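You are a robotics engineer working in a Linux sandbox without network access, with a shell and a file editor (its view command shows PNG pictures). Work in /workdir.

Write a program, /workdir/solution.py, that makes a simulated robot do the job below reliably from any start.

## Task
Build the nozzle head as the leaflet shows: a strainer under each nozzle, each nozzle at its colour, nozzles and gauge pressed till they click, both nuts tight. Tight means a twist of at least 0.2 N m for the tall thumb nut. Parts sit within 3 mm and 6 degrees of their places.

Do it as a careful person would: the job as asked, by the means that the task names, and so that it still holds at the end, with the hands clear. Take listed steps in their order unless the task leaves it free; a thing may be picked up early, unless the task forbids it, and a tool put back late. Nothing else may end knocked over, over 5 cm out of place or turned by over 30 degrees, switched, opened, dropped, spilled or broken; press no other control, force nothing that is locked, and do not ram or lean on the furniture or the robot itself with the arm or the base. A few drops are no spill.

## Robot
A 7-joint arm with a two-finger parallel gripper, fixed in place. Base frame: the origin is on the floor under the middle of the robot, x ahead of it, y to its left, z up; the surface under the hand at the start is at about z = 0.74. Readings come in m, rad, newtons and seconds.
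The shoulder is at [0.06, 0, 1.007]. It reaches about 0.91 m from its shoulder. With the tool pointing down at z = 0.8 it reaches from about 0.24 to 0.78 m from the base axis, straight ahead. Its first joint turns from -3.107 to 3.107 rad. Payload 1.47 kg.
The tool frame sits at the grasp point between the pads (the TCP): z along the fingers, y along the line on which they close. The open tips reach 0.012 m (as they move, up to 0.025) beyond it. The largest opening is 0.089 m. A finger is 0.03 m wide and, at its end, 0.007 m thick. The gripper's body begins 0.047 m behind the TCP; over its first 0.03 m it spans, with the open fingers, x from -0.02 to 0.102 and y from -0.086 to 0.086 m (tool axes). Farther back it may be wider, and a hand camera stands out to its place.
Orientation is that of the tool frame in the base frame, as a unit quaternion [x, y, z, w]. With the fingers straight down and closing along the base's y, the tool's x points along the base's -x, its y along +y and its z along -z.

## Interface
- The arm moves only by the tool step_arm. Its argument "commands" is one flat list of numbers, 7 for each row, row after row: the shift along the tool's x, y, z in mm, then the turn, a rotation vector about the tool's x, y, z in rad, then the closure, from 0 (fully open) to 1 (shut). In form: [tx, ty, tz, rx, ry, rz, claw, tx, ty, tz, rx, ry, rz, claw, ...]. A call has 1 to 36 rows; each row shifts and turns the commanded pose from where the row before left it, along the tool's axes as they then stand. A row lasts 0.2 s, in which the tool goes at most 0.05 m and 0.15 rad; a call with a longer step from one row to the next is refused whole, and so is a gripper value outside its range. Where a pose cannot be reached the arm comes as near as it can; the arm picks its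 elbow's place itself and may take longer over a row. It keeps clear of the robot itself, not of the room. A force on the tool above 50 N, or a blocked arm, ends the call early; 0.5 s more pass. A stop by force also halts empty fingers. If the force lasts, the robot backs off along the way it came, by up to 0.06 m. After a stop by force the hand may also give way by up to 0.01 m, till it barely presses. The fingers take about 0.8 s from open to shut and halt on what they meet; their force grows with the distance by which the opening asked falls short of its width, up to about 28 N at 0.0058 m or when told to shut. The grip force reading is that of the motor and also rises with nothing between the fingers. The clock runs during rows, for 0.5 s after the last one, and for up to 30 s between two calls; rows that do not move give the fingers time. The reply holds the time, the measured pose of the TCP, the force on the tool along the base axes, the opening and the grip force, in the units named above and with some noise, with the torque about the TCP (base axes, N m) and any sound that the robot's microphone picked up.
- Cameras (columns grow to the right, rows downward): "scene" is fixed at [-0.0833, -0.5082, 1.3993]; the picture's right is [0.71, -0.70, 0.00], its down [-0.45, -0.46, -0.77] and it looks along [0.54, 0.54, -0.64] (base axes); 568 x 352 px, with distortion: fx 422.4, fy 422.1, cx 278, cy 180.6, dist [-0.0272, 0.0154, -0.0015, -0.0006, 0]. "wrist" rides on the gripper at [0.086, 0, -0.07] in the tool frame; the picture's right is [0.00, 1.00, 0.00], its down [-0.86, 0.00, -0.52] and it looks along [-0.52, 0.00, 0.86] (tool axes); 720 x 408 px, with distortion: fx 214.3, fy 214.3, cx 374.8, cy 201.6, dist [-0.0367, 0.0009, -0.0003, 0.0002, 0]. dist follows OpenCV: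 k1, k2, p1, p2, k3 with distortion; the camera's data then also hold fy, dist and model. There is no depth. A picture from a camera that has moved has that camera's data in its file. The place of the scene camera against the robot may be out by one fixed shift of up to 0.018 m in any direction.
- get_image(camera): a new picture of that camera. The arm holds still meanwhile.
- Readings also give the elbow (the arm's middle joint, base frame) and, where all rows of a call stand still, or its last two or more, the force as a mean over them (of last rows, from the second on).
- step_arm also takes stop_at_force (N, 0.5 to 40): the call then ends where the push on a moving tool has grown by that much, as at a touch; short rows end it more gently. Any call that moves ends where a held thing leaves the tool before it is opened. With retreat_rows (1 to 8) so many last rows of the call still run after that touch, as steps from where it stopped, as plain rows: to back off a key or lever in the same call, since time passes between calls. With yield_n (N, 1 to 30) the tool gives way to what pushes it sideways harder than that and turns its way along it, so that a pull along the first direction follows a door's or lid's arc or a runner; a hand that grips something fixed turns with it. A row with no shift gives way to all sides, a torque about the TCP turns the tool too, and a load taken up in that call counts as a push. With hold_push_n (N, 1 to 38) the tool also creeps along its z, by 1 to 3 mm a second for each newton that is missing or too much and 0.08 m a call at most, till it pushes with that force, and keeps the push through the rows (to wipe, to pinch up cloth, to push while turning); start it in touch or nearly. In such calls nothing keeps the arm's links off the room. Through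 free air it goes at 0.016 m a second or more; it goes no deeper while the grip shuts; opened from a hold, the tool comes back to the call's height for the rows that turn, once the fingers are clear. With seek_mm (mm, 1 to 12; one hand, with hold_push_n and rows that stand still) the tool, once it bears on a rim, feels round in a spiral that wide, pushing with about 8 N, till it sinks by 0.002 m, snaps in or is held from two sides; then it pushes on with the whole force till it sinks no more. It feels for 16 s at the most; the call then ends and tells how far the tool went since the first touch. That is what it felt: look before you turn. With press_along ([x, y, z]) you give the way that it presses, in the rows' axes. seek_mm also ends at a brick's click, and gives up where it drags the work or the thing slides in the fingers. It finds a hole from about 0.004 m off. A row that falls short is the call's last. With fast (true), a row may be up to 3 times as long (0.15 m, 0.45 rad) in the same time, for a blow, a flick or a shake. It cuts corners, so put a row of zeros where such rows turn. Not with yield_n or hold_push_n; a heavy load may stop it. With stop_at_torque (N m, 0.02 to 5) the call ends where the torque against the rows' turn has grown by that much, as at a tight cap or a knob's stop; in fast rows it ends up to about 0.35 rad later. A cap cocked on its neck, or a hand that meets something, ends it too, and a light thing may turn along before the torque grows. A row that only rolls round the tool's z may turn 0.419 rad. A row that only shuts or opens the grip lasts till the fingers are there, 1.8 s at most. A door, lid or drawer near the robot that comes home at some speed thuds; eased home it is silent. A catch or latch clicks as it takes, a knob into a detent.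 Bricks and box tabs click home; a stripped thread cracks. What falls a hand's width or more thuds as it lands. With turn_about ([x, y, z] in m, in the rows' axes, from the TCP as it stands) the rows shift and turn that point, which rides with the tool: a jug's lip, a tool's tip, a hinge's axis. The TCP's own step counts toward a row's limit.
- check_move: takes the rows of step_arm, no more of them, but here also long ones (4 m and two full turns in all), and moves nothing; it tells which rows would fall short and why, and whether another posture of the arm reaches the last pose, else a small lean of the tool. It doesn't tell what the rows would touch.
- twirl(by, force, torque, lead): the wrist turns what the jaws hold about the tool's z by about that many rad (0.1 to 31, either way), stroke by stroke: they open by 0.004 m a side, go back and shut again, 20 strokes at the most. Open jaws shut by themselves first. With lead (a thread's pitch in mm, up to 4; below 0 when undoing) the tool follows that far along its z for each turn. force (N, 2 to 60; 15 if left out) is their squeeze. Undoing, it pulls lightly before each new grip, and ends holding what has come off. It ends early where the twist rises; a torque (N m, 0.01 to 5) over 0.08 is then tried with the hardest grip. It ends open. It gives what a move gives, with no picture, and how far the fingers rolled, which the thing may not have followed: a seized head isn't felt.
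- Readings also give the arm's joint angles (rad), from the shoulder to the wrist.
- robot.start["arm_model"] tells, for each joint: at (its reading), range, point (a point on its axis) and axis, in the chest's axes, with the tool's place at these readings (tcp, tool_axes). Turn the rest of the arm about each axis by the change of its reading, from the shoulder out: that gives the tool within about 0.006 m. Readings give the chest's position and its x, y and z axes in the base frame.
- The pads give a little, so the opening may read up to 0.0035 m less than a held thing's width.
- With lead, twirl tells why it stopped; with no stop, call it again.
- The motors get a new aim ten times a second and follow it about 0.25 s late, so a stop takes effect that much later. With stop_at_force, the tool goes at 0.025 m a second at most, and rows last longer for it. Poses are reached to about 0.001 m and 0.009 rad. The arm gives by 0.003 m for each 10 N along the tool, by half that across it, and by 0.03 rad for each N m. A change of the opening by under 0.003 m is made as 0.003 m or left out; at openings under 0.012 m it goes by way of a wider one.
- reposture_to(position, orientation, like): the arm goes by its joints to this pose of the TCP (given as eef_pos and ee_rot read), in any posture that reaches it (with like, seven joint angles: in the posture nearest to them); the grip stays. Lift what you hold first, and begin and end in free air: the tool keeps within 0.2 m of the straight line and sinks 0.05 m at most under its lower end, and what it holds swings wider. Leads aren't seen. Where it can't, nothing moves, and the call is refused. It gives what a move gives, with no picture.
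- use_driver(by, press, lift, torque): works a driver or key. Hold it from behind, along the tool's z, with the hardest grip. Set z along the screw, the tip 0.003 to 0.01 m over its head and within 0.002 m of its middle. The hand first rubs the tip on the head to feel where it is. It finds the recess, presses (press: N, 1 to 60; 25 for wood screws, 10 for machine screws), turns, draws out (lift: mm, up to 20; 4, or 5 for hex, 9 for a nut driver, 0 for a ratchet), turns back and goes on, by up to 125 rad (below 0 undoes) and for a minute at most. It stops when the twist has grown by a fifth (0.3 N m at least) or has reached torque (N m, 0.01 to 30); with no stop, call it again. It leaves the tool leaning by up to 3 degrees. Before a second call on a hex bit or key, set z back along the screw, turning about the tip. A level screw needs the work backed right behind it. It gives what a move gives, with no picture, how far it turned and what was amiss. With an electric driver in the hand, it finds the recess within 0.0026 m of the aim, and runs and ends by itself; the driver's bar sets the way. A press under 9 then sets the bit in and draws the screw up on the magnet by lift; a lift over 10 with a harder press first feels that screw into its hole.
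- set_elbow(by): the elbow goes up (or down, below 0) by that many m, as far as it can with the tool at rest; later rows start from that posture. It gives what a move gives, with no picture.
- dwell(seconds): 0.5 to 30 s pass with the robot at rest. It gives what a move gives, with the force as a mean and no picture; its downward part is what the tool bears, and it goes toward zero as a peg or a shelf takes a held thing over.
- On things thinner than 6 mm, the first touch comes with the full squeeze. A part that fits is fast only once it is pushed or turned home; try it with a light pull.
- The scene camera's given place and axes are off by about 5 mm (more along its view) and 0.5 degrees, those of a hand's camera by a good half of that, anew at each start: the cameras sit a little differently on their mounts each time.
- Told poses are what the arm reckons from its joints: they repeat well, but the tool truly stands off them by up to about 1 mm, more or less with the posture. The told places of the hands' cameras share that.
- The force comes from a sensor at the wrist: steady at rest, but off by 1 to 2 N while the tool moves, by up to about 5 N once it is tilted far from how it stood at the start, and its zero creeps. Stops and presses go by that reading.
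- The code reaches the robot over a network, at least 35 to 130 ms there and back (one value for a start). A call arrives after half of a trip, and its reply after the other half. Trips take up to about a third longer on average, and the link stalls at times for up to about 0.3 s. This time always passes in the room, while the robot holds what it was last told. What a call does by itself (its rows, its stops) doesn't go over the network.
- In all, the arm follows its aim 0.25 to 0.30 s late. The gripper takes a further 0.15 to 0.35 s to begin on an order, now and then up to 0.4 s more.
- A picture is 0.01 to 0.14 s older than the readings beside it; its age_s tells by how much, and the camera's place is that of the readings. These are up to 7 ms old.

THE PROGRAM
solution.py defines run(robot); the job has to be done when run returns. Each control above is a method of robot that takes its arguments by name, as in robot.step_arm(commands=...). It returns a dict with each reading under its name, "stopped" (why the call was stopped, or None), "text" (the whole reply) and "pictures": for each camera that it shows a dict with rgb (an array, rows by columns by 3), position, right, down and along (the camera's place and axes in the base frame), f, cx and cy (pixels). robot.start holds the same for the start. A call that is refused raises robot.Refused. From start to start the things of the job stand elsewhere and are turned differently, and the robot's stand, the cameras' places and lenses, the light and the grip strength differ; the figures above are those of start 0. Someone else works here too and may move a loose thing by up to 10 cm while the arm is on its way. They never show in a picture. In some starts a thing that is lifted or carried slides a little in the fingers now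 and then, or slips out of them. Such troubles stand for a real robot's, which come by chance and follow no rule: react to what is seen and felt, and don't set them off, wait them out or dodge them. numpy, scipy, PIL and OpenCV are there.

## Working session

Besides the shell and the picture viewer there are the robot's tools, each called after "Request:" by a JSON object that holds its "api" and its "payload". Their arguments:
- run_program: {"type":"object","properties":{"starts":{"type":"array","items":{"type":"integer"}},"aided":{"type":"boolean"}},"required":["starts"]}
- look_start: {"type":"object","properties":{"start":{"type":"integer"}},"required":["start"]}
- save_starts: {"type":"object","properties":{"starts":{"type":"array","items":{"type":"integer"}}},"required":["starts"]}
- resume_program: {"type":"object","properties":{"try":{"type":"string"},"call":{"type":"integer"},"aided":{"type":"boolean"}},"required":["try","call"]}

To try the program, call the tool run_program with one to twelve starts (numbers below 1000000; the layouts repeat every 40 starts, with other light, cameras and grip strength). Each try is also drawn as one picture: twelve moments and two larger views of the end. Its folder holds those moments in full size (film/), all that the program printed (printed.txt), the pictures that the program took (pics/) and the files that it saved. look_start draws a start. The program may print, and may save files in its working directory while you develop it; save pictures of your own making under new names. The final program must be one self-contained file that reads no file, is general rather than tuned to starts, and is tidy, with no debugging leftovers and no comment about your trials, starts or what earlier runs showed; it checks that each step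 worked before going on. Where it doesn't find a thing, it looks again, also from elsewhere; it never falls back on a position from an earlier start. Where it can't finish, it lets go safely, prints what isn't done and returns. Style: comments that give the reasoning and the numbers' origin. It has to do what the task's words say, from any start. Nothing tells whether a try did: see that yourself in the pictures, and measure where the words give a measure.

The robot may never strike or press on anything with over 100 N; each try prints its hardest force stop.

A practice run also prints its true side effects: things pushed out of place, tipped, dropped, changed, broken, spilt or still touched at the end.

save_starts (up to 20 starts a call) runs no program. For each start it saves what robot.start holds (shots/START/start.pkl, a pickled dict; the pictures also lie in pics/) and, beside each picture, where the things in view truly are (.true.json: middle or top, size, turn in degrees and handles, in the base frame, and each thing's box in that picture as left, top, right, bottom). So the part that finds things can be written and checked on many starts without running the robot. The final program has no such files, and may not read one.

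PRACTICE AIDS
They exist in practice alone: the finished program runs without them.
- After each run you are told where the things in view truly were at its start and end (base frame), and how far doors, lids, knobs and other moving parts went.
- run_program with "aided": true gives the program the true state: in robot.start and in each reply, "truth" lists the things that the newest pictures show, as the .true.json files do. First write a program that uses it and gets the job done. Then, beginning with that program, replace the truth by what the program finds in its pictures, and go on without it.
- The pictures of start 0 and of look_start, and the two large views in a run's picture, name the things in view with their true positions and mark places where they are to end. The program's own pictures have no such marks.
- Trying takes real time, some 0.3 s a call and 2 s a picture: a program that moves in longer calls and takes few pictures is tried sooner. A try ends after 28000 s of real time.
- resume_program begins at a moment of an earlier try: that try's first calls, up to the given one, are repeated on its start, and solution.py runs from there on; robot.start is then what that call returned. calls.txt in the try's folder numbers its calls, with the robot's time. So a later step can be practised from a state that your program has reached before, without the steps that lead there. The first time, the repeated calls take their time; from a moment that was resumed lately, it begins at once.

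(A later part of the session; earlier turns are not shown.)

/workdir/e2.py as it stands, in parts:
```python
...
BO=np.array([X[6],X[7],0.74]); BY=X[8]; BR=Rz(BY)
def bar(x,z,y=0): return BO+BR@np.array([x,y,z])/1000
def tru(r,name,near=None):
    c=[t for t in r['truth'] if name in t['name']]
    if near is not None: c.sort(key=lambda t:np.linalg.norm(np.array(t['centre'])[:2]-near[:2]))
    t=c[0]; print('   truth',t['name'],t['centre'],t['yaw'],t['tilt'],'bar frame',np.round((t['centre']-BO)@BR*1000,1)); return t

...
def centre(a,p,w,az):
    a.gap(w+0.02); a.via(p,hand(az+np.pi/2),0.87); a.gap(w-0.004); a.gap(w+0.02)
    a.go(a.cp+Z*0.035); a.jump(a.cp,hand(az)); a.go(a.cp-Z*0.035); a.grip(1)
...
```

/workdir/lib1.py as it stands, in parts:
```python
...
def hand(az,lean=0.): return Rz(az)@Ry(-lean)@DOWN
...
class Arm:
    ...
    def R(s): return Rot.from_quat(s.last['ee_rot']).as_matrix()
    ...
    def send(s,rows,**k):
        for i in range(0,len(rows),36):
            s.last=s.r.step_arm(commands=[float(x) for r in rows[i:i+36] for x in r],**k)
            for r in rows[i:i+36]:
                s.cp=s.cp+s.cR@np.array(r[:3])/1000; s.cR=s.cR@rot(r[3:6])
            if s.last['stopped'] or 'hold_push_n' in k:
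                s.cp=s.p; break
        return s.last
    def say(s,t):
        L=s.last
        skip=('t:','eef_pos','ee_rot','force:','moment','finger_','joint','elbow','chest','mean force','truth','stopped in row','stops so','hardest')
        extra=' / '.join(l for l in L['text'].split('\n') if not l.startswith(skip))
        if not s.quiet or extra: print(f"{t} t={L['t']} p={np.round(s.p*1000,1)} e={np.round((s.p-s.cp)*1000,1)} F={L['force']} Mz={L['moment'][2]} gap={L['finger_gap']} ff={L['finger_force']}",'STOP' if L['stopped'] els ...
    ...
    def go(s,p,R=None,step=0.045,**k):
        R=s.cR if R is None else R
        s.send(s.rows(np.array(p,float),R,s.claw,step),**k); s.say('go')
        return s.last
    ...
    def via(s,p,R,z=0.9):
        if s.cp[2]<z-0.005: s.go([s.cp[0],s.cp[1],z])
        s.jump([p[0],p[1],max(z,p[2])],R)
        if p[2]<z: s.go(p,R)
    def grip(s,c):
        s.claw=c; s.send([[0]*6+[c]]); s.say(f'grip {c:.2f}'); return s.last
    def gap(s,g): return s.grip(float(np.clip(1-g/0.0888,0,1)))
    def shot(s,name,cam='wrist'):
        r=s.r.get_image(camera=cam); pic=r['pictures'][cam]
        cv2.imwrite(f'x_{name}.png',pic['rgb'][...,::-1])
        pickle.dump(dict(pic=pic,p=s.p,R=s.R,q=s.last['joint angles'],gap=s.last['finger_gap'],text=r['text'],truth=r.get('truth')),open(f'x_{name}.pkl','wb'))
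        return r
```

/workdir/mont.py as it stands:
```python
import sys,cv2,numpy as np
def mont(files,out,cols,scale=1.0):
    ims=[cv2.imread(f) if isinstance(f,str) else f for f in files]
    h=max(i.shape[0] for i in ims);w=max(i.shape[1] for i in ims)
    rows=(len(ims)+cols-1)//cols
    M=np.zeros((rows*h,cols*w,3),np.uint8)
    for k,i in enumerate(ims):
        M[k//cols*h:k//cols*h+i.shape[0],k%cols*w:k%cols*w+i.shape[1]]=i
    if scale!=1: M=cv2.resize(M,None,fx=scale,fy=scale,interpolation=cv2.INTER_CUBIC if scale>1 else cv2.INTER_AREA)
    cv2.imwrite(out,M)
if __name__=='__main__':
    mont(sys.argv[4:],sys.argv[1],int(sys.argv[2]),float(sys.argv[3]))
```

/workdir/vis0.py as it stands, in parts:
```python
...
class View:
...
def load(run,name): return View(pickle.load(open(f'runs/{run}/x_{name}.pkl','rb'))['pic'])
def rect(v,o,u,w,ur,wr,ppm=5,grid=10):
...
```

View /workdir/v/a.png

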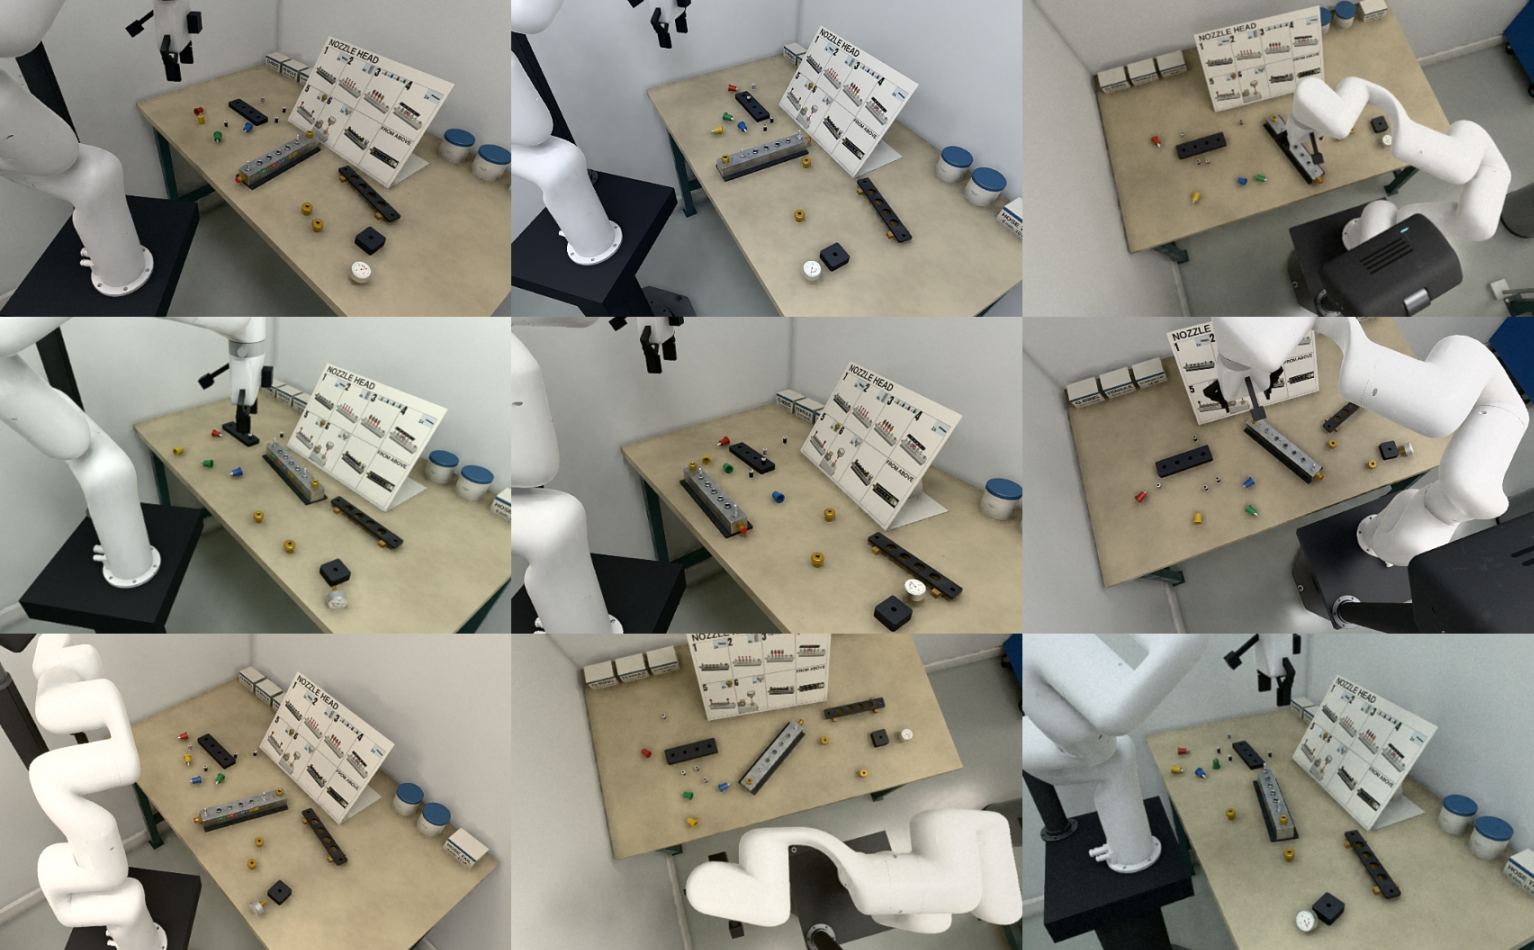

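View /workdir/v/b.png

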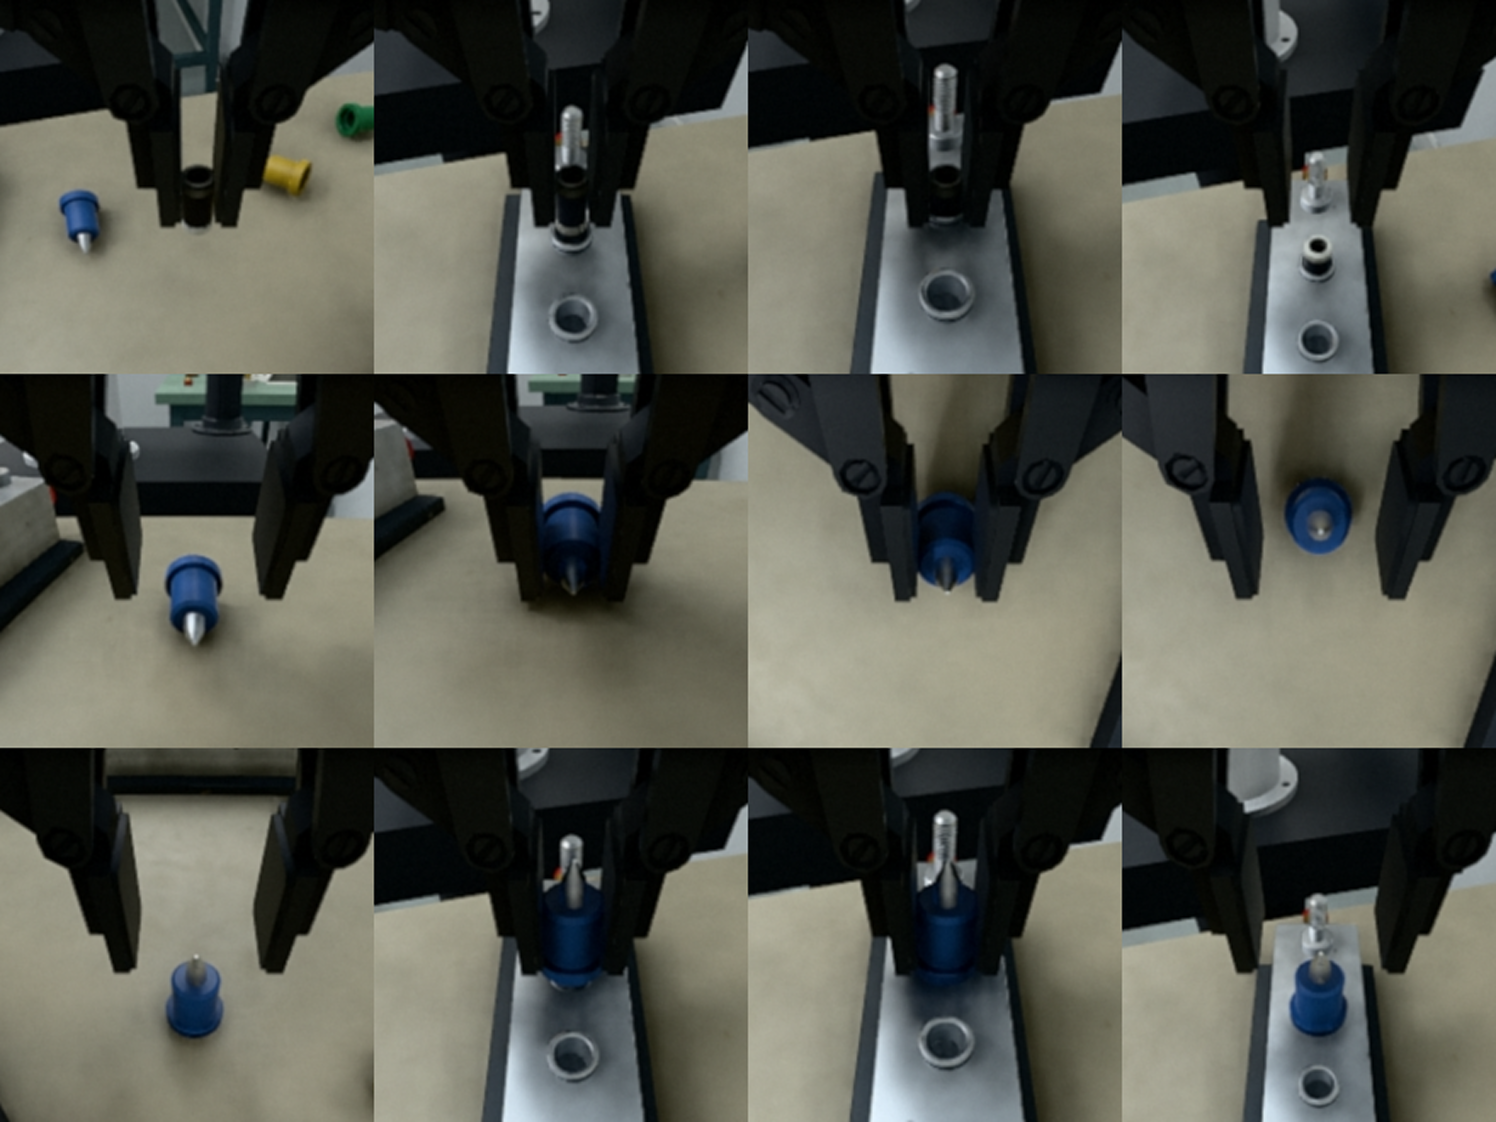

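```bash
cd /workdir && python3 - <<'E'
from mont import mont
from vis0 import *
import pickle
View.cal=np.load('cal0.npy')[:6]
ims=[]
for n in ('f30','f70'):
    d=pickle.load(open(f'runs/006_start0/x_{n}.pkl','rb')); v=View(d['pic']); R=d['R'];p=d['p']
    ims.append(rect(v,p+R[:,0]*0.015,R[:,1],R[:,2],(-90,90),(-50,30),ppm=3))
im=cv2.imread('shots/20/pics/000_scene.png')[0:140,190:330]; ims.append(cv2.resize(im,None,fx=2.5,fy=2.5,interpolation=cv2.INTER_CUBIC))
im=cv2.imread('shots/39/pics/000_scene.png')[0:140,200:340]; ims.append(cv2.resize(im,None,fx=2.5,fy=2.5,interpolation=cv2.INTER_CUBIC))
mont(ims,'v/b.png',2)
T=pickle.load(open('truth0.pkl','rb'))
rs=[];names=set()
for s in range(40):
    names|={t['name'] for t in T[s]}
    b=[t for t in T[s] if 'manifold' in t['name']][0]; c=np.array(b['centre'][:2])-[.06,0]; a=np.radians(b['yaw']); u=np.array([np.cos(a),np.sin(a)])
    rs.append([np.linalg.norm(c+u*(x-17)/1000) for x in (-94,94,146)])
rs=np.array(rs); print(np.sort(rs[:,:2].min(1)).round(3)[:12],np.argsort(rs[:,:2].min(1))[:12]); print(np.sort(rs[:,:2].max(1)).round(3)[-6:],np.argsort(rs[:,:2].max(1))[-6:]); print(np.sort(rs[:,2]).round(3)[[0,1,2,3,-3,-2,-1]],np.argsort(rs[:,2])[[0,1,2,3,-3,-2,-1]])
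print(names); print([t for t in T[0] if 'leaflet' in t['name']])
E
```

```text
[0.239 0.248 0.253 0.26  0.272 0.283 0.295 0.301 0.303 0.307 0.311 0.319] [35  9  0 19 26  2 37 11 16 38 23 33]
[0.613 0.622 0.624 0.628 0.632 0.636] [12  6 27 10 17 18]
[0.189 0.26  0.269 0.272 0.594 0.624 0.643] [35 38 33 16 28  1 10]
{'green nozzle', 'yellow nozzle', 'keeper plate', 'manifold bar', 'strainer block', 'test gauge', 'blue nozzle', 'thimble strainer', 'keeper plate rest', 'red nozzle', 'tall thumb nut', 'gauge block', 'leaflet'}
[{'name': 'leaflet', 'centre': [0.782, 0.063, 0.873], 'size': [0.42, 0.193, 0.265], 'yaw': -90.0, 'tilt': 0, 'foot_top_z': [0.74, 1.005], 'box': [134, 242, 394, 371]}]
```

View /workdir/v/b.png

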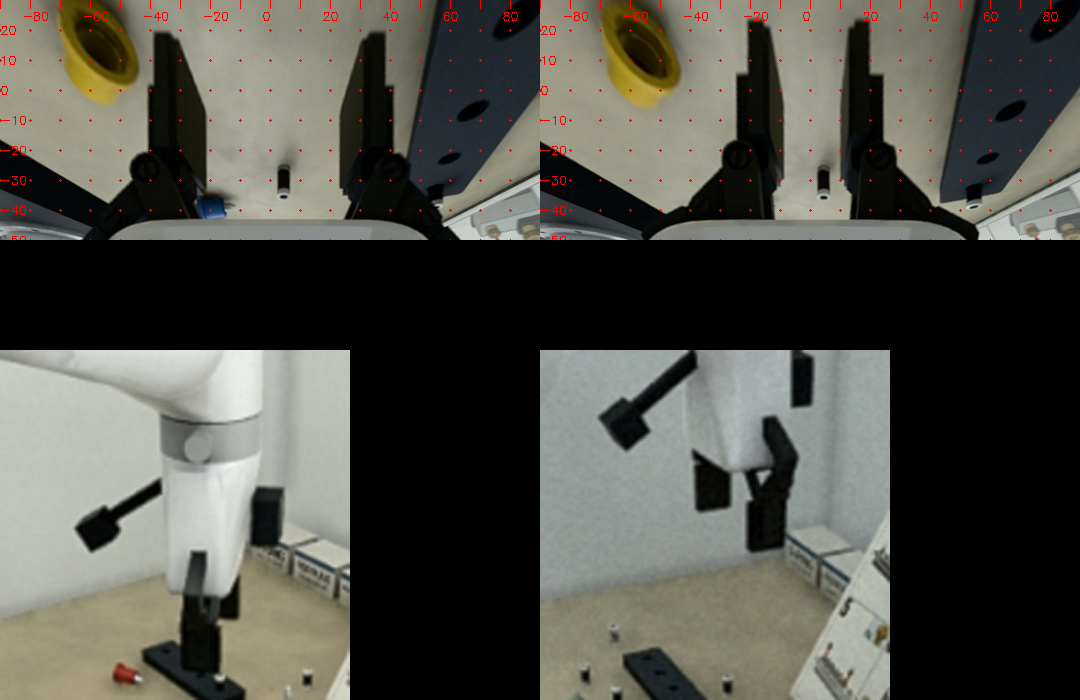

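```bash
cd /workdir
sed -n '1,/^def nozzle/p' e2.py | head -n -1 > e3.py && cat >> e3.py <<'E'
def seek(a,f,mm,n=3):
    a.send([[0]*6+[1]]*n,hold_push_n=f,seek_mm=mm); a.say('seek'); print('   ',a.last['stopped'])
def run(robot):
    a=Arm(robot); S=[t for t in robot.start['truth'] if 'thimble' in t['name']]
    for t,x,off in zip(S[:2],(-54,-18),((1.5,0),(0,-2.5))):
        s=np.array(t['centre'])+Z*0.013
        centre(a,s+Z*(0.0252-0.010),0.012,az)
        p=bar(x+off[0],46+16+25.2,off[1])
        a.via(p+Z*0.005,hand(az),0.87); a.quiet=False; a.go(p-Z*0.015,step=0.003,stop_at_force=3)
        seek(a,6,4); print((a.p-BO)@BR*1000); a.quiet=True
        a.gap(0.02); a.go(a.cp+Z*0.04); tru(a.shot('s'),'thimble',bar(x,0))
    a.gap(0.06); a.via(np.array([0.309,-0.301,0.74+0.022+0.024]),hand(az),0.87); a.grip(1)
    p=bar(146+1.5,59+22+24,1)
    a.via(p+Z*0.005,hand(az),0.9); a.quiet=False; tru(a.shot('g_over'),'test gauge')
    a.go(p-Z*0.02,step=0.002,stop_at_force=3); tru(a.shot('g_on'),'test gauge')
    seek(a,6,4); print((a.p-BO)@BR*1000); tru(a.shot('g_in'),'test gauge')
    a.gap(0.06); tru(a.shot('g_rel'),'test gauge'); a.grip(1)
    for i in range(10):
        a.go(a.cp-Z*0.002)
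        if a.last['force'][2]>32: break
    a.gap(0.06); a.quiet=True; a.go(a.cp+Z*0.07); tru(a.shot('g_done'),'test gauge')
    a.gap(0.06); c=np.array([0.563,-0.22,0.7535]); h=np.radians(-114)
    a.via(c+Z*0.0245,hand(h),0.87); a.grip(1); a.go(a.cp+Z*0.1)
    a.via(bar(2,88+1.5+24.5,1),hand(az),0.9); a.quiet=False
    a.go(bar(2,45+1.5+24.5,1),step=0.002,stop_at_force=4); seek(a,6,4); print((a.p-BO)@BR*1000)
    a.gap(0.05); a.quiet=True; a.go(a.cp+Z*0.06); tru(a.shot('p_done'),'keeper plate')
    a.gap(0.046); az2=np.radians(-4)+np.pi+1.3
    a.via(np.array([0.443,-0.157,0.74+0.014+0.025]),hand(az2),0.87); a.grip(1)
    a.via(bar(96,73+14+25+4,1),hand(az2),0.9); a.quiet=False
    a.go(bar(96,56+14+25,1),step=0.002,stop_at_force=3); tru(a.shot('t_on'),'nut',a.p)
    seek(a,6,4); print((a.p-BO)@BR*1000);tru(a.shot('t_on'),'nut',a.p)
    a.last=a.r.twirl(by=6,force=15,torque=0.3,lead=1.25); a.cp,a.cR=a.p,a.R; a.claw=1-a.last['finger_gap']/0.0888; a.say('twirl'); print(a.last['joint angles']); tru(a.shot('t_tw'),'nut',a.p)
E
cat lib1.py e3.py > solution.py
```

```text
(no output)
```

Request:
{"api": "run_program", "payload": {"starts": [0], "aided": true}}

```text
start 0: the program ran to its end; ended at 150 s after 94 calls; force stops 0; side effects: none; picture: runs/015_start0/film.png
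truly, at the start (base frame, m): manifold bar middle [0.42, -0.01, 0.776], turned -14.0 degrees; thimble strainer middle [0.425, 0.373, 0.753], turned -113.0 degrees; thimble strainer middle [0.615, 0.36, 0.753], turned 51.0 degrees; thimble strainer middle [0.456, 0.175, 0.753], turned 3.0 degrees; thimble strainer middle [0.594, 0.171, 0.761], turned -66.0 degrees; keeper plate middle [0.563, -0.22, 0.756], turned -114.0 degrees; green nozzle middle [0.325, 0.359, 0.751], turned 93.0 degrees; red nozzle middle [0.336, 0.447, 0.751], turned 160.0 degrees; blue nozzle middle [0.382, 0.12, 0.751], turned 0.0 degrees; yellow nozzle middle [0.365, 0.264, 0.751], turned -140.0 degrees; tall thumb nut middle [0.365, -0.16, 0.753], turned -152.0 degrees; tall thumb nut middle [0.443, -0.157, 0.753], turned -121.0 degrees; test gauge middle [0.309, -0.301, 0.76], turned -141.0 degrees; strainer block middle [0.568, 0.229, 0.748], turned -66.0 degrees; leaflet middle [0.782, 0.063, 0.873], turned -90.0 degrees
truly, at the end (base frame, m): manifold bar middle [0.42, -0.01, 0.776], turned -14.0 degrees; thimble strainer middle [0.352, 0.007, 0.787], turned -114.0 degrees; thimble strainer middle [0.386, -0.002, 0.787], turned 47.0 degrees; thimble strainer middle [0.456, 0.175, 0.753], turned 3.0 degrees; thimble strainer middle [0.594, 0.171, 0.761], turned -66.0 degrees; keeper plate middle [0.405, -0.006, 0.792], turned 166.0 degrees; green nozzle middle [0.325, 0.359, 0.751], turned 93.0 degrees; red nozzle middle [0.336, 0.447, 0.751], turned 160.0 degrees; blue nozzle middle [0.382, 0.12, 0.751], turned 0.0 degrees; yellow nozzle middle [0.365, 0.264, 0.751], turned -140.0 degrees; tall thumb nut middle [0.365, -0.16, 0.753], turned -152.0 degrees; tall thumb nut middle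 [0.434, -0.153, 0.752], turned -125.0 degrees; test gauge middle [0.546, -0.041, 0.806], turned -140.0 degrees; keeper plate rest middle [0.563, -0.22, 0.746], turned -114.0 degrees; strainer block middle [0.568, 0.229, 0.748], turned -66.0 degrees; leaflet middle [0.782, 0.063, 0.873], turned -90.0 degrees
 t=84.5 p=[546.3 -41.8 833.3] e=[ 0.1 -0.2  5.9] F=[-6.2, 0.8, 12.0] Mz=0.01 gap=0.0396 ff=28.0  
go t=85.2 p=[546.4 -41.8 833.2] e=[ 0.2 -0.2  7.8] F=[-7.9, 1.0, 15.7] Mz=0.01 gap=0.0396 ff=27.1  
go t=86.1 p=[546.4 -41.8 831.8] e=[ 0.2 -0.2  8.4] F=[-9.5, 1.0, 17.7] Mz=-0.04 gap=0.0396 ff=27.7  heard: snap
go t=86.9 p=[546.8 -41.8 830.6] e=[ 0.6 -0.2  9.2] F=[-8.5, 0.9, 18.5] Mz=-0.09 gap=0.0392 ff=27.3  
go t=87.7 p=[547.1 -41.8 830.1] e=[ 0.9 -0.2 10.7] F=[-8.7, 0.0, 20.0] Mz=-0.07 gap=0.0392 ff=26.7  
go t=88.5 p=[547.9 -42.1 828.2] e=[ 1.7 -0.5 10.8] F=[-8.3, -0.1, 20.2] Mz=-0.07 gap=0.0392 ff=27.0  
go t=89.3 p=[548.1 -41.9 826.9] e=[ 1.9 -0.3 11.5] F=[-6.6, 0.1, 20.4] Mz=-0.07 gap=0.0392 ff=27.1  
go t=90.1 p=[548.6 -42.3 825.3] e=[ 2.4 -0.7 11.9] F=[-6.6, 0.1, 20.5] Mz=-0.06 gap=0.0392 ff=26.0  
grip 0.32 t=92.1 p=[548.7 -42.4 825.2] e=[ 2.5 -0.8 11.8] F=[0.0, -0.1, 0.2] Mz=0.0 gap=0.06 ff=0.0  
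   truth test gauge [0.546, -0.041, 0.806] -140.0 0 bar frame [146.9   0.5  66. ]
go t=109.3 p=[405.5  -5.6 839.9] e=[0. 0. 0.] F=[-0.3, -0.3, -0.4] Mz=0.06 gap=0.036 ff=27.4 STOP 
seek t=113.2 p=[404.8  -6.1 817.1] e=[0. 0. 0.] F=[0.6, 0.2, 0.3] Mz=-0.02 gap=0.036 ff=27.9 STOP the tool went since the first touch: [-0.0005, -0.0003, -0.0226]
    stopped in row 3: it sank and bears again, or is held from two sides; the commanded pose is now the measured one
[ 1.44219297 -0.27070113 77.1       ]
grip 0.44 t=114.4 p=[404.7  -6.1 817.1] e=[-0.1  0.   0. ] F=[0.0, 0.2, 0.1] Mz=0.0 gap=0.0504 ff=0.1  
   truth keeper plate [0.405, -0.006, 0.792] 166.0 0 bar frame [ 1.6 -0.1 52. ]
go t=125.0 p=[ 442.8 -156.7  900.2] e=[0. 0. 0.] F=[0.2, 0.0, 0.1] Mz=-0.01 gap=0.0 ff=21.8 STOP heard: thud
go t=129.9 p=[496.9 -27.8 837.4] e=[0. 0. 0.] F=[-0.1, 0.0, 1.2] Mz=0.0 gap=0.0 ff=22.2 STOP 
   truth tall thumb nut [0.434, -0.153, 0.752] -125.0 74 bar frame [  65.7 -135.5   12. ]
seek t=147.2 p=[499.6 -30.1 837.2] e=[0. 0. 0.] F=[0.2, 0.7, 5.9] Mz=0.0 gap=0.0 ff=22.1  the tool went since the first touch: [0.0026, -0.0022, 0.0]
    None
[99.23297969 -0.31578422 97.2       ]
   truth tall thumb nut [0.434, -0.153, 0.752] -125.0 74 bar frame [  65.7 -135.5   12. ]
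twirl t=149.4 p=[498.4 -29.6 837.4] e=[0. 0. 0.] F=[-0.2, 0.2, 0.5] Mz=0.0 gap=0.0 ff=21.5 STOP fingers rolled: 0.0 / strokes: 0 / stopped: the jaws are shut, and hold nothing
[-0.075, 0.099, 0.007, 2.334, -0.002, 0.709, -1.299]
   truth tall thumb nut [0.434, -0.153, 0.752] -125.0 74 bar frame [  65.7 -135.5   12. ]
```

```bash
cd /workdir; cut -c1-330 runs/015_start0/printed.txt | head -22
```

```text
go t=21.7 p=[353.1   7.8 827.8] e=[0. 0. 0.] F=[-0.2, 0.1, 0.6] Mz=0.01 gap=0.0116 ff=28.3 STOP 
seek t=25.0 p=[352.1   7.7 814.8] e=[0. 0. 0.] F=[0.2, -0.1, 0.7] Mz=0.01 gap=0.0116 ff=28.0 STOP the tool went since the first touch: [-0.0013, 0.0, -0.0128]
    stopped in row 3: it sank and bears again, or is held from two sides; the commanded pose is now the measured one
[-53.03266115   0.19862626  74.8       ]
   truth thimble strainer [0.352, 0.008, 0.787] -114.0 0 bar frame [-53.2   0.5  47. ]
go t=49.7 p=[385.8  -3.5 829.9] e=[0. 0. 0.] F=[0.2, 0.2, 0.4] Mz=0.01 gap=0.012 ff=27.8 STOP 
seek t=56.9 p=[389.1  -2.9 821.7] e=[0. 0. 0.] F=[0.2, 0.3, 0.4] Mz=0.01 gap=0.012 ff=27.9 STOP the tool went since the first touch: [0.003, 0.0005, -0.0078]
    stopped in row 3: it sank and bears again, or is held from two sides; the commanded pose is now the measured one
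[-14.5633386   -1.01431332  81.7       ]
   truth thimble strainer [0.386, -0.002, 0.787] 47.0 0 bar frame [-17.8  -0.9  47. ]
   truth test gauge [0.547, -0.04, 0.824] -141.0 0 bar frame [147.6   1.7  84. ]
go t=75.0 p=[547.  -41.  844.5] e=[0. 0. 0.] F=[-0.3, 0.0, 0.4] Mz=0.0 gap=0.0396 ff=27.5 STOP 
   truth test gauge [0.547, -0.041, 0.819] -141.0 0 bar frame [147.9   0.7  79. ]
seek t=78.5 p=[546.2 -41.6 833.4] e=[0. 0. 0.] F=[-0.4, 0.3, 0.8] Mz=0.0 gap=0.0396 ff=27.2 STOP the tool went since the first touch: [-0.0009, -0.0003, -0.0114]
    stopped in row 3: it sank and bears again, or is held from two sides; the commanded pose is now the measured one
[ 1.47230262e+02 -4.95409937e-02  9.34000000e+01]
   truth test gauge [0.546, -0.041, 0.807] -141.0 0 bar frame [146.9   0.5  67. ]
grip 0.32 t=80.0 p=[546.2 -41.6 833.4] e=[0. 0. 0.] F=[-0.1, 0.2, 0.4] Mz=0.0 gap=0.0604 ff=0.0  
   truth test gauge [0.546, -0.041, 0.807] -141.0 0 bar frame [146.9   0.5  67. ]
grip 1.00 t=82.0 p=[546.1 -41.7 833.5] e=[-0.1 -0.1  0.1] F=[-0.1, 0.2, 0.5] Mz=0.0 gap=0.0396 ff=27.2  
go t=82.8 p=[546.2 -41.7 833.4] e=[ 0.  -0.1  2. ] F=[-1.8, 0.3, 4.2] Mz=0.0 gap=0.0396 ff=27.5  
go t=83.7 p=[546.3 -41.7 833.3] e=[ 0.1 -0.1  3.9] F=[-4.0, 0.6, 8.1] Mz=0.0 gap=0.0396 ff=27.3  
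```

```bash
cd /workdir
mkdir -p src && cat > src/a_geometry.py <<'E'
import itertools
from dataclasses import dataclass

import cv2
import numpy as np
from scipy.spatial.transform import Rotation

# ----------------------------------------------------------------------------------------------
# Geometry. Lengths are in mm, in the base frame's axes, from the point of the table's plane that
# lies under the shoulder. A pose is a 4x4 matrix, and most helpers also take stacks of them.
# ----------------------------------------------------------------------------------------------

ORIGIN = np.array([60.0, 0.0, 740.0])
X, Y, Z = np.eye(3)
deg = np.radians


def from_base(metres):
    return 1000.0 * np.asarray(metres) - ORIGIN


def wrap(angle):
    return (angle + np.pi) % (2 * np.pi) - np.pi


def shift(offset):
    offset = np.asarray(offset, float)
    pose = np.tile(np.eye(4), offset.shape[:-1] + (1, 1))
    pose[..., :3, 3] = offset
    return pose


def turn(axis, angle):
    """The pose that turns by the angle (or each of the angles) about a unit axis."""
    skew = np.zeros((4, 4))
    skew[:3, :3] = np.cross(np.eye(3), axis)
    angle = np.asarray(angle, float)[..., None, None]
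    return np.eye(4) + np.sin(angle) * skew + (1 - np.cos(angle)) * (skew @ skew)


def place(pose):
    return pose[..., :3, 3]


def heading(vector):
    return np.arctan2(vector[..., 1], vector[..., 0])


def carry(pose, points):
    """Points given in a pose's own frame, as seen from outside."""
    return points @ np.swapaxes(pose[..., :3, :3], -1, -2) + pose[..., None, :3, 3]


def inverse(pose):
    return np.linalg.inv(pose)


def length(vectors):
    return np.linalg.norm(vectors, axis=-1)


def grid(*axes):
    """Every combination of the values, as one flat array for each axis."""
    return [a.ravel() for a in np.meshgrid(*axes, indexing="ij")]


def nudge(pose, dx, dy, dyaw):
    """The pose slid over the table and turned about the vertical through its own origin."""
    slide = np.stack(np.broadcast_arrays(dx, dy, 0.0), -1)
    return shift(place(pose) + slide) @ turn(Z, dyaw) @ shift(-place(pose)) @ pose


def hand_down(azimuth, lean=0.0):
    """The tool pointing down, its camera looking toward the azimuth; a positive lean swings the
    fingers that way too, and so brings the camera lower."""
    return turn(Z, azimuth) @ turn(Y, np.pi - np.asarray(lean))


def rod(colour, radius, z0, z1, x=0.0, sharp=True):
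    """An upright cylinder. Sharp solids are exact enough for their edges to be measured."""
    return colour, (x, 0.0, (z0 + z1) / 2), (radius, radius, (z1 - z0) / 2), True, sharp


def hole(colour, radius, z, x=0.0, sharp=True):
    """A hole is drawn as a thin patch on the face that it opens in."""
    return rod(colour, radius, z - 0.02, z + 0.02, x, sharp)


def box(colour, xs, ys, zs, sharp=True):
    low, high = np.array([xs, ys, zs], float).T
    return colour, tuple((low + high) / 2), tuple((high - low) / 2), False, sharp


class Shape:
    """A union of coloured boxes and upright cylinders, for both seeing and avoiding a thing."""

    def __init__(self, *solids):
        self.solids = solids
        self.colour, self.centre, self.half, self.round, self.sharp = map(np.array, zip(*solids))
        self.low = (self.centre - self.half).min(0)
        self.high = (self.centre + self.half).max(0)
        self.middle = (self.low + self.high) / 2
        self.radius = length(self.high - self.low) / 2

    def distance(self, points):
        """The signed distance from points in the shape's frame to its surface."""
        offset = np.abs(points[:, None] - self.centre)
        out = offset - self.half
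        radial = np.hypot(offset[..., 0], offset[..., 1]) - self.half[:, 0]
        out[..., 0] = np.where(self.round, radial, out[..., 0])
        out[..., 1] = np.where(self.round, -np.inf, out[..., 1])
        return (length(np.maximum(out, 0)) + np.minimum(out.max(-1), 0)).min(1)

    def cast(self, eye, rays):
        """For rays from the eye: the solid that each meets first (or -1), and after how many
        ray lengths."""
        start = np.reshape(eye, (-1, 1, 3)) - self.centre
        rays = np.where(np.abs(rays) < 1e-9, 1e-9, rays)[:, None]
        halfway, span = -start / rays, self.half / np.abs(rays)
        enter, leave = (halfway - span).max(-1), (halfway + span).min(-1)
        flat = (rays[..., :2] ** 2).sum(-1)
        nearest = -(start * rays)[..., :2].sum(-1) / flat
        chord = nearest ** 2 - ((start[..., :2] ** 2).sum(-1) - self.half[:, 0] ** 2) / flat
        root = np.sqrt(np.maximum(chord, 0))
        enter = np.where(self.round, np.maximum(enter, nearest - root), enter)
        leave = np.where(self.round, np.minimum(leave, nearest + root), leave)
        enter = np.where(enter < leave, enter, np.inf)
        depth = enter.min(1)
        return np.where(np.isfinite(depth), enter.argmin(1), -1), depth

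    def edges(self, eye, spacing):
        """Points on the rims, side outlines and box edges of the sharp solids, with tangents."""
        points, tangents = [], []

        def line(a, b):
            count = int(length(b - a) / (2 * spacing))
            points.append(a + np.outer((np.arange(count) + 0.5) / max(count, 1), b - a))
            tangents.append(np.tile((b - a) / length(b - a), (count, 1)))

        for centre, half, is_round in zip(*(a[self.sharp] for a in (self.centre, self.half, self.round))):
            if is_round:
                angles = np.linspace(0, 2 * np.pi, int(2 * np.pi * half[0] / spacing), endpoint=False)
                spokes = turn(Z, angles)[:, :3, 0]
                for end in (1, -1) if half[2] > 0.1 else (1,):
                    points.append(centre + half[0] * spokes + end * half[2] * Z)
                    tangents.append(np.cross(Z, spokes))
                graze = np.arccos(min(1.0, half[0] / length((eye - centre)[:2])))
                for spoke in turn(Z, heading(eye - centre) + np.array([graze, -graze]))[:, :3, 0]:
                    line(centre + half * (spoke - Z), centre + half * (spoke + Z))
            else:
                for axis, a, b in itertools.product(range(3), (1, -1), (1, -1)):
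                    line(centre + half * np.roll([-1, a, b], axis), centre + half * np.roll([1, a, b], axis))
        return np.concatenate(points), np.concatenate(tangents)

    def lowest(self, pose):
        """The height of the lowest point of a round shape in a pose (or in each of them)."""
        up = pose[..., 2, 2, None]
        rims = self.centre[:, 2] * up - self.half[:, 2] * np.abs(up)
        rims = rims - self.half[:, 0] * np.sqrt(np.maximum(1 - up ** 2, 0))
        return pose[..., 2, 3] + rims.min(-1)

E
cat > src/d_arm.py <<'E'

# ----------------------------------------------------------------------------------------------
# The arm
# ----------------------------------------------------------------------------------------------

FULL_GAP = 88.8
CAMERA = np.array([86.0, 0.0, -70.0])
CAMERA_AXIS = np.array([-0.52, 0.0, 0.855])


class Trouble(Exception):
    """A step did not work out; the caller looks again and tries anew, or gives up."""


def tip_reach(gap):
    """How far the fingertips stand beyond the TCP; they swing on links (read off the hand camera)."""
    return np.interp(gap, [0, 13, 26, 44, 62, 88.8], [24.6, 25.2, 25.1, 23.7, 20.2, 12.3])


def hand_spheres(gap):
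    """The hand as rows of x, y, z and radius in the tool frame: the data sheet's sizes, and the
    camera, its stalk and the box opposite as the scene camera shows them."""
    tip, pad = tip_reach(gap), gap / 2
    spheres = [(92, 0, -81, 21), (60, 0, -110, 12), (-45, 0, -112, 22), (-45, 0, -140, 22),
               (0, 0, -135, 42), (0, 0, -180, 45), (0, 0, -220, 48)]
    for side in (1, -1):
        spheres += [(x, side * (pad + y), tip, 0) for x in (-15, 15) for y in (0, 7)]
        spheres += [(x, side * (pad + 3.5), tip - z, 3.5) for x in (-11.5, -4, 4, 11.5) for z in (3.5, 12)]
        spheres += [(x, side * (pad + 5.5), tip - z, 5.5) for x in (-9.5, 0, 9.5) for z in (23, 33)]
        spheres += [(x, side * (pad + 9), tip - 46, 9) for x in (-7, 7)]
        spheres += [(0, side * (pad + 17), tip - 63, 15), (0, side * (45 + pad / 2), -64, 18),
                    (0, side * 12, -68, 22), (0, side * 35, -68, 22), (0, side * 18, -100, 33)]
    return np.array(spheres, float)


class Kinematics:
    """The arm's model from robot.start, for stacks of postures."""

    def __init__(self, start):
        model, chest = start["arm_model"], np.array(start["chest axes"]).T
        base = np.array(start["chest position"])
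        self.zero = np.array(model["at"])
        self.limits = np.array(model["range"])
        self.points = from_base(np.array(model["point"]) @ chest.T + base)
        self.axes = np.array(model["axis"]) @ chest.T
        self.axes /= length(self.axes)[:, None]
        self.tool = shift(from_base(chest @ model["tcp"] + base))
        self.tool[:3, :3] = Rotation.from_matrix(chest @ np.array(model["tool_axes"]).T).as_matrix()

    def forward(self, joints):
        """The tool's poses, and a point on each joint's axis with that axis."""
        link, points, axes = np.tile(np.eye(4), (len(joints), 1, 1)), [], []
        for point, axis, angle in zip(self.points, self.axes, (joints - self.zero).T):
            points.append(link[:, :3, :3] @ point + place(link))
            axes.append(link[:, :3, :3] @ axis)
            link = link @ shift(point) @ turn(axis, angle) @ shift(-point)
        return link @ self.tool, np.stack(points, 1), np.stack(axes, 1)

    def solve(self, poses):
        """Postures with the elbow straight up (third joint at 0), and which of them are sound."""
        bearing = heading(place(poses))
        joints = np.tile([0.0, 0.3, 0.0, 1.9, 0.0, 1.0, 0.0], (len(poses), 1))
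        joints[:, 0] = bearing
        joints[:, 6] = wrap(bearing - heading(poses[:, :3, 1]) - np.pi / 2)
        lever = 300.0  # mm of miss that count as much as one radian
        for _ in range(25):
            tool, points, axes = self.forward(joints)
            twist = Rotation.from_matrix(poses[:, :3, :3] @ np.swapaxes(tool[:, :3, :3], 1, 2)).as_rotvec()
            miss = np.hstack([(place(poses) - place(tool)) / lever, twist])
            if length(miss).max() < 1e-4:
                break
            rates = np.concatenate([np.cross(axes, place(tool)[:, None] - points) / lever, axes], 2)
            rates[:, 2] = 0
            normal = np.swapaxes(rates, 1, 2) @ rates + 1e-3 * np.eye(6)
            step = (rates @ np.linalg.solve(normal, miss[..., None]))[..., 0]
            joints += step / np.maximum(1, np.abs(step).max(1, keepdims=True) / 0.4)
        joints[:, 6] = wrap(joints[:, 6])
        # Near a stop of the roll, a stretched elbow or a straight wrist, the arm swings its elbow
        # about on its own, so such postures are left out.
        low, high = self.limits.T + [[0.03], [-0.03]]
        low[[3, 4, 5, 6]], high[[4, 6]] = (0.55, -1.9, 0.25, -2.8), (1.9, 2.8)
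        return joints, (length(miss) < 1e-3) & ((joints > low) & (joints < high)).all(1)


class Arm:
    """The robot's controls in this file's units. Rows are relative to the commanded pose, which
    is therefore tracked as `aim`, beside the measured `pose`."""

    def __init__(self, robot):
        self.robot = robot
        self.kinematics = Kinematics(robot.start)
        self.closure = 0.0
        self.read(robot.start)
        self.aim = self.pose

    def read(self, reply):
        self.pose = shift(from_base(reply["eef_pos"]))
        self.pose[:3, :3] = Rotation.from_quat(reply["ee_rot"]).as_matrix()
        self.joints = np.array(reply["joint angles"])
        self.gap = 1000.0 * reply["finger_gap"]
        self.reply = reply
        return reply

    def rows(self, moves, **options):
        commands = [float(value) for move in moves for value in (*move, self.closure)]
        reply = self.read(self.robot.step_arm(commands=commands, **options))
        if reply["stopped"] or "hold_push_n" in options or length(place(self.pose) - place(self.aim)) > 4:
            self.aim = shift(place(self.pose) - place(self.aim)) @ self.aim
        return reply

    def slide(self, offset, touch=None, step=25.0):
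        """A straight move that keeps the tool's orientation. With touch (N) it ends on contact,
        and says whether it did."""
        count = int(np.clip(np.ceil(length(offset) / step), 1, 36))
        move = np.r_[self.aim[:3, :3].T @ offset / count, 0, 0, 0]
        self.aim = shift(offset) @ self.aim
        reply = self.rows([move] * count, **({"stop_at_force": touch} if touch else {}))
        return bool(reply["stopped"])

    def push_down(self, force, seconds, **options):
        down = self.aim[:3, :3].T @ -Z
        return self.rows([np.zeros(6)] * int(5 * seconds), hold_push_n=force,
                         press_along=down.tolist(), **options)

    def open_to(self, gap):
        closure = float(np.clip(1 - gap / FULL_GAP, 0, 1))
        if abs(closure - self.closure) > 0.01:
            self.closure = closure
            self.rows([np.zeros(6)])

    def swing(self, joints, pose=None):
        """A move by the joints. Long ones are refused, so they go in hops."""
        start = self.joints
        hops = int(np.ceil((np.abs(joints - start) / [1, 1, 1, 1, 1, 1, 1.7]).max() + 1e-6))
        postures = np.linspace(start, joints, hops + 1)[1:]
        poses = self.kinematics.forward(postures)[0]
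        if pose is not None:
            poses[-1] = pose
        for posture, target in zip(postures, poses):
            try:
                reply = self.read(self.robot.reposture_to(
                    position=((place(target) + ORIGIN) / 1000).tolist(),
                    orientation=Rotation.from_matrix(target[:3, :3]).as_quat().tolist(),
                    like=posture.tolist()))
            except self.robot.Refused as refusal:
                raise Trouble(f"the arm refused a move ({refusal})") from None
            self.aim = target
            if reply["stopped"] or length(place(self.pose) - place(target)) > 4:
                self.aim = self.pose
                raise Trouble("a move was cut short")

E
cat > e4.py <<'E'

import pickle
def run(robot):
    arm=Arm(robot); K=arm.kinematics; T=pickle.load(open('/workdir/truth0.pkl','rb'))
    tr={t['name']:t for t in robot.start['truth']}
    def d(s):
        m={t['name']:t for t in T[s]}
        return sum(length(np.array(m[n]['centre'])-tr[n]['centre']) for n in ('manifold bar','leaflet','test gauge','keeper plate') if n in m and n in tr)
    s=min(range(40),key=d); tr={t['name']:t for t in T[s]}
    L=tr['leaflet']; LP=shift(from_base(L['centre']))@turn(Z,deg(L['yaw'])); LS=Shape(box(0,(-210,210),(-80,97),(-133,133)))
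    out=[]
    def visit(tag,pose,guard=False):
        q,ok=K.solve(pose[None])
        if not ok[0]: print('no ik',tag); return
        if guard:
            S=hand_spheres(88.8); P=K.forward(np.linspace(arm.joints,q[0],12))[0]
            c=(LS.distance(carry(inverse(LP)@P,S[:,:3]).reshape(-1,3)).reshape(12,-1)-S[:,3]).min()
            if c<guard: return
        arm.swing(q[0],pose); r=robot.get_image(camera='wrist')
        out.append(dict(tag=tag,pic=r['pictures']['wrist'],pose=arm.pose,gap=arm.gap,truth=r['truth']))
    for th in deg(np.arange(95,-76,-17)): visit('s1',turn(Z,th)@shift([420,0,190])@hand_down(np.pi/2))
    B=tr['manifold bar']; p=from_base(B['centre']); p[2]=150; th=heading(p)
    arm.swing(K.solve((turn(Z,th)@shift([420,0,190])@hand_down(np.pi/2))[None])[0][0])
    for j in (2.3,.8,-.8,-2.3): visit('bar',shift(p)@hand_down(th-np.pi-j),-25)
    for th in deg(np.arange(-65,106,17)):
        arm.swing(K.solve((turn(Z,th)@shift([400,0,190])@hand_down(-np.pi/2))[None])[0][0])
        visit('s2',turn(Z,th)@shift([600,0,150])@hand_down(-np.pi/2),10)
    pickle.dump(dict(layout=s,views=out),open('survey.pkl','wb')); print(s,len(out))
E
cat src/a_geometry.py src/d_arm.py e4.py > solution.py; python3 - <<'E'
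exec(open('/workdir/solution.py').read())
import time
K=Kinematics(pickle.load(open('/workdir/shots/0/start.pkl','rb')))
r,az,le=grid(np.arange(150,900,10),deg(np.arange(0,360,15)),[0,.3,.6,-.3,-.6])
t=time.time(); q,ok=K.solve(shift(np.c_[r,0*r,0*r+40])@hand_down(az,le)); print(time.time()-t,len(r))
for l in (0,.3,.6,-.3,-.6): print(l,r[ok&(le==l)].min(),r[ok&(le==l)].max())
print(np.round(hand_down(0.)[:3,:3],2), np.round(hand_down(0.,.3)[:3,2],2))
E
```

```text
1.0766713619232178 9000
0 220 720
0.3 150 780
0.6 150 840
-0.3 160 790
-0.6 150 840
[[-1.  0.  0.]
 [ 0.  1.  0.]
 [-0.  0. -1.]] [ 0.3   0.   -0.96]
```

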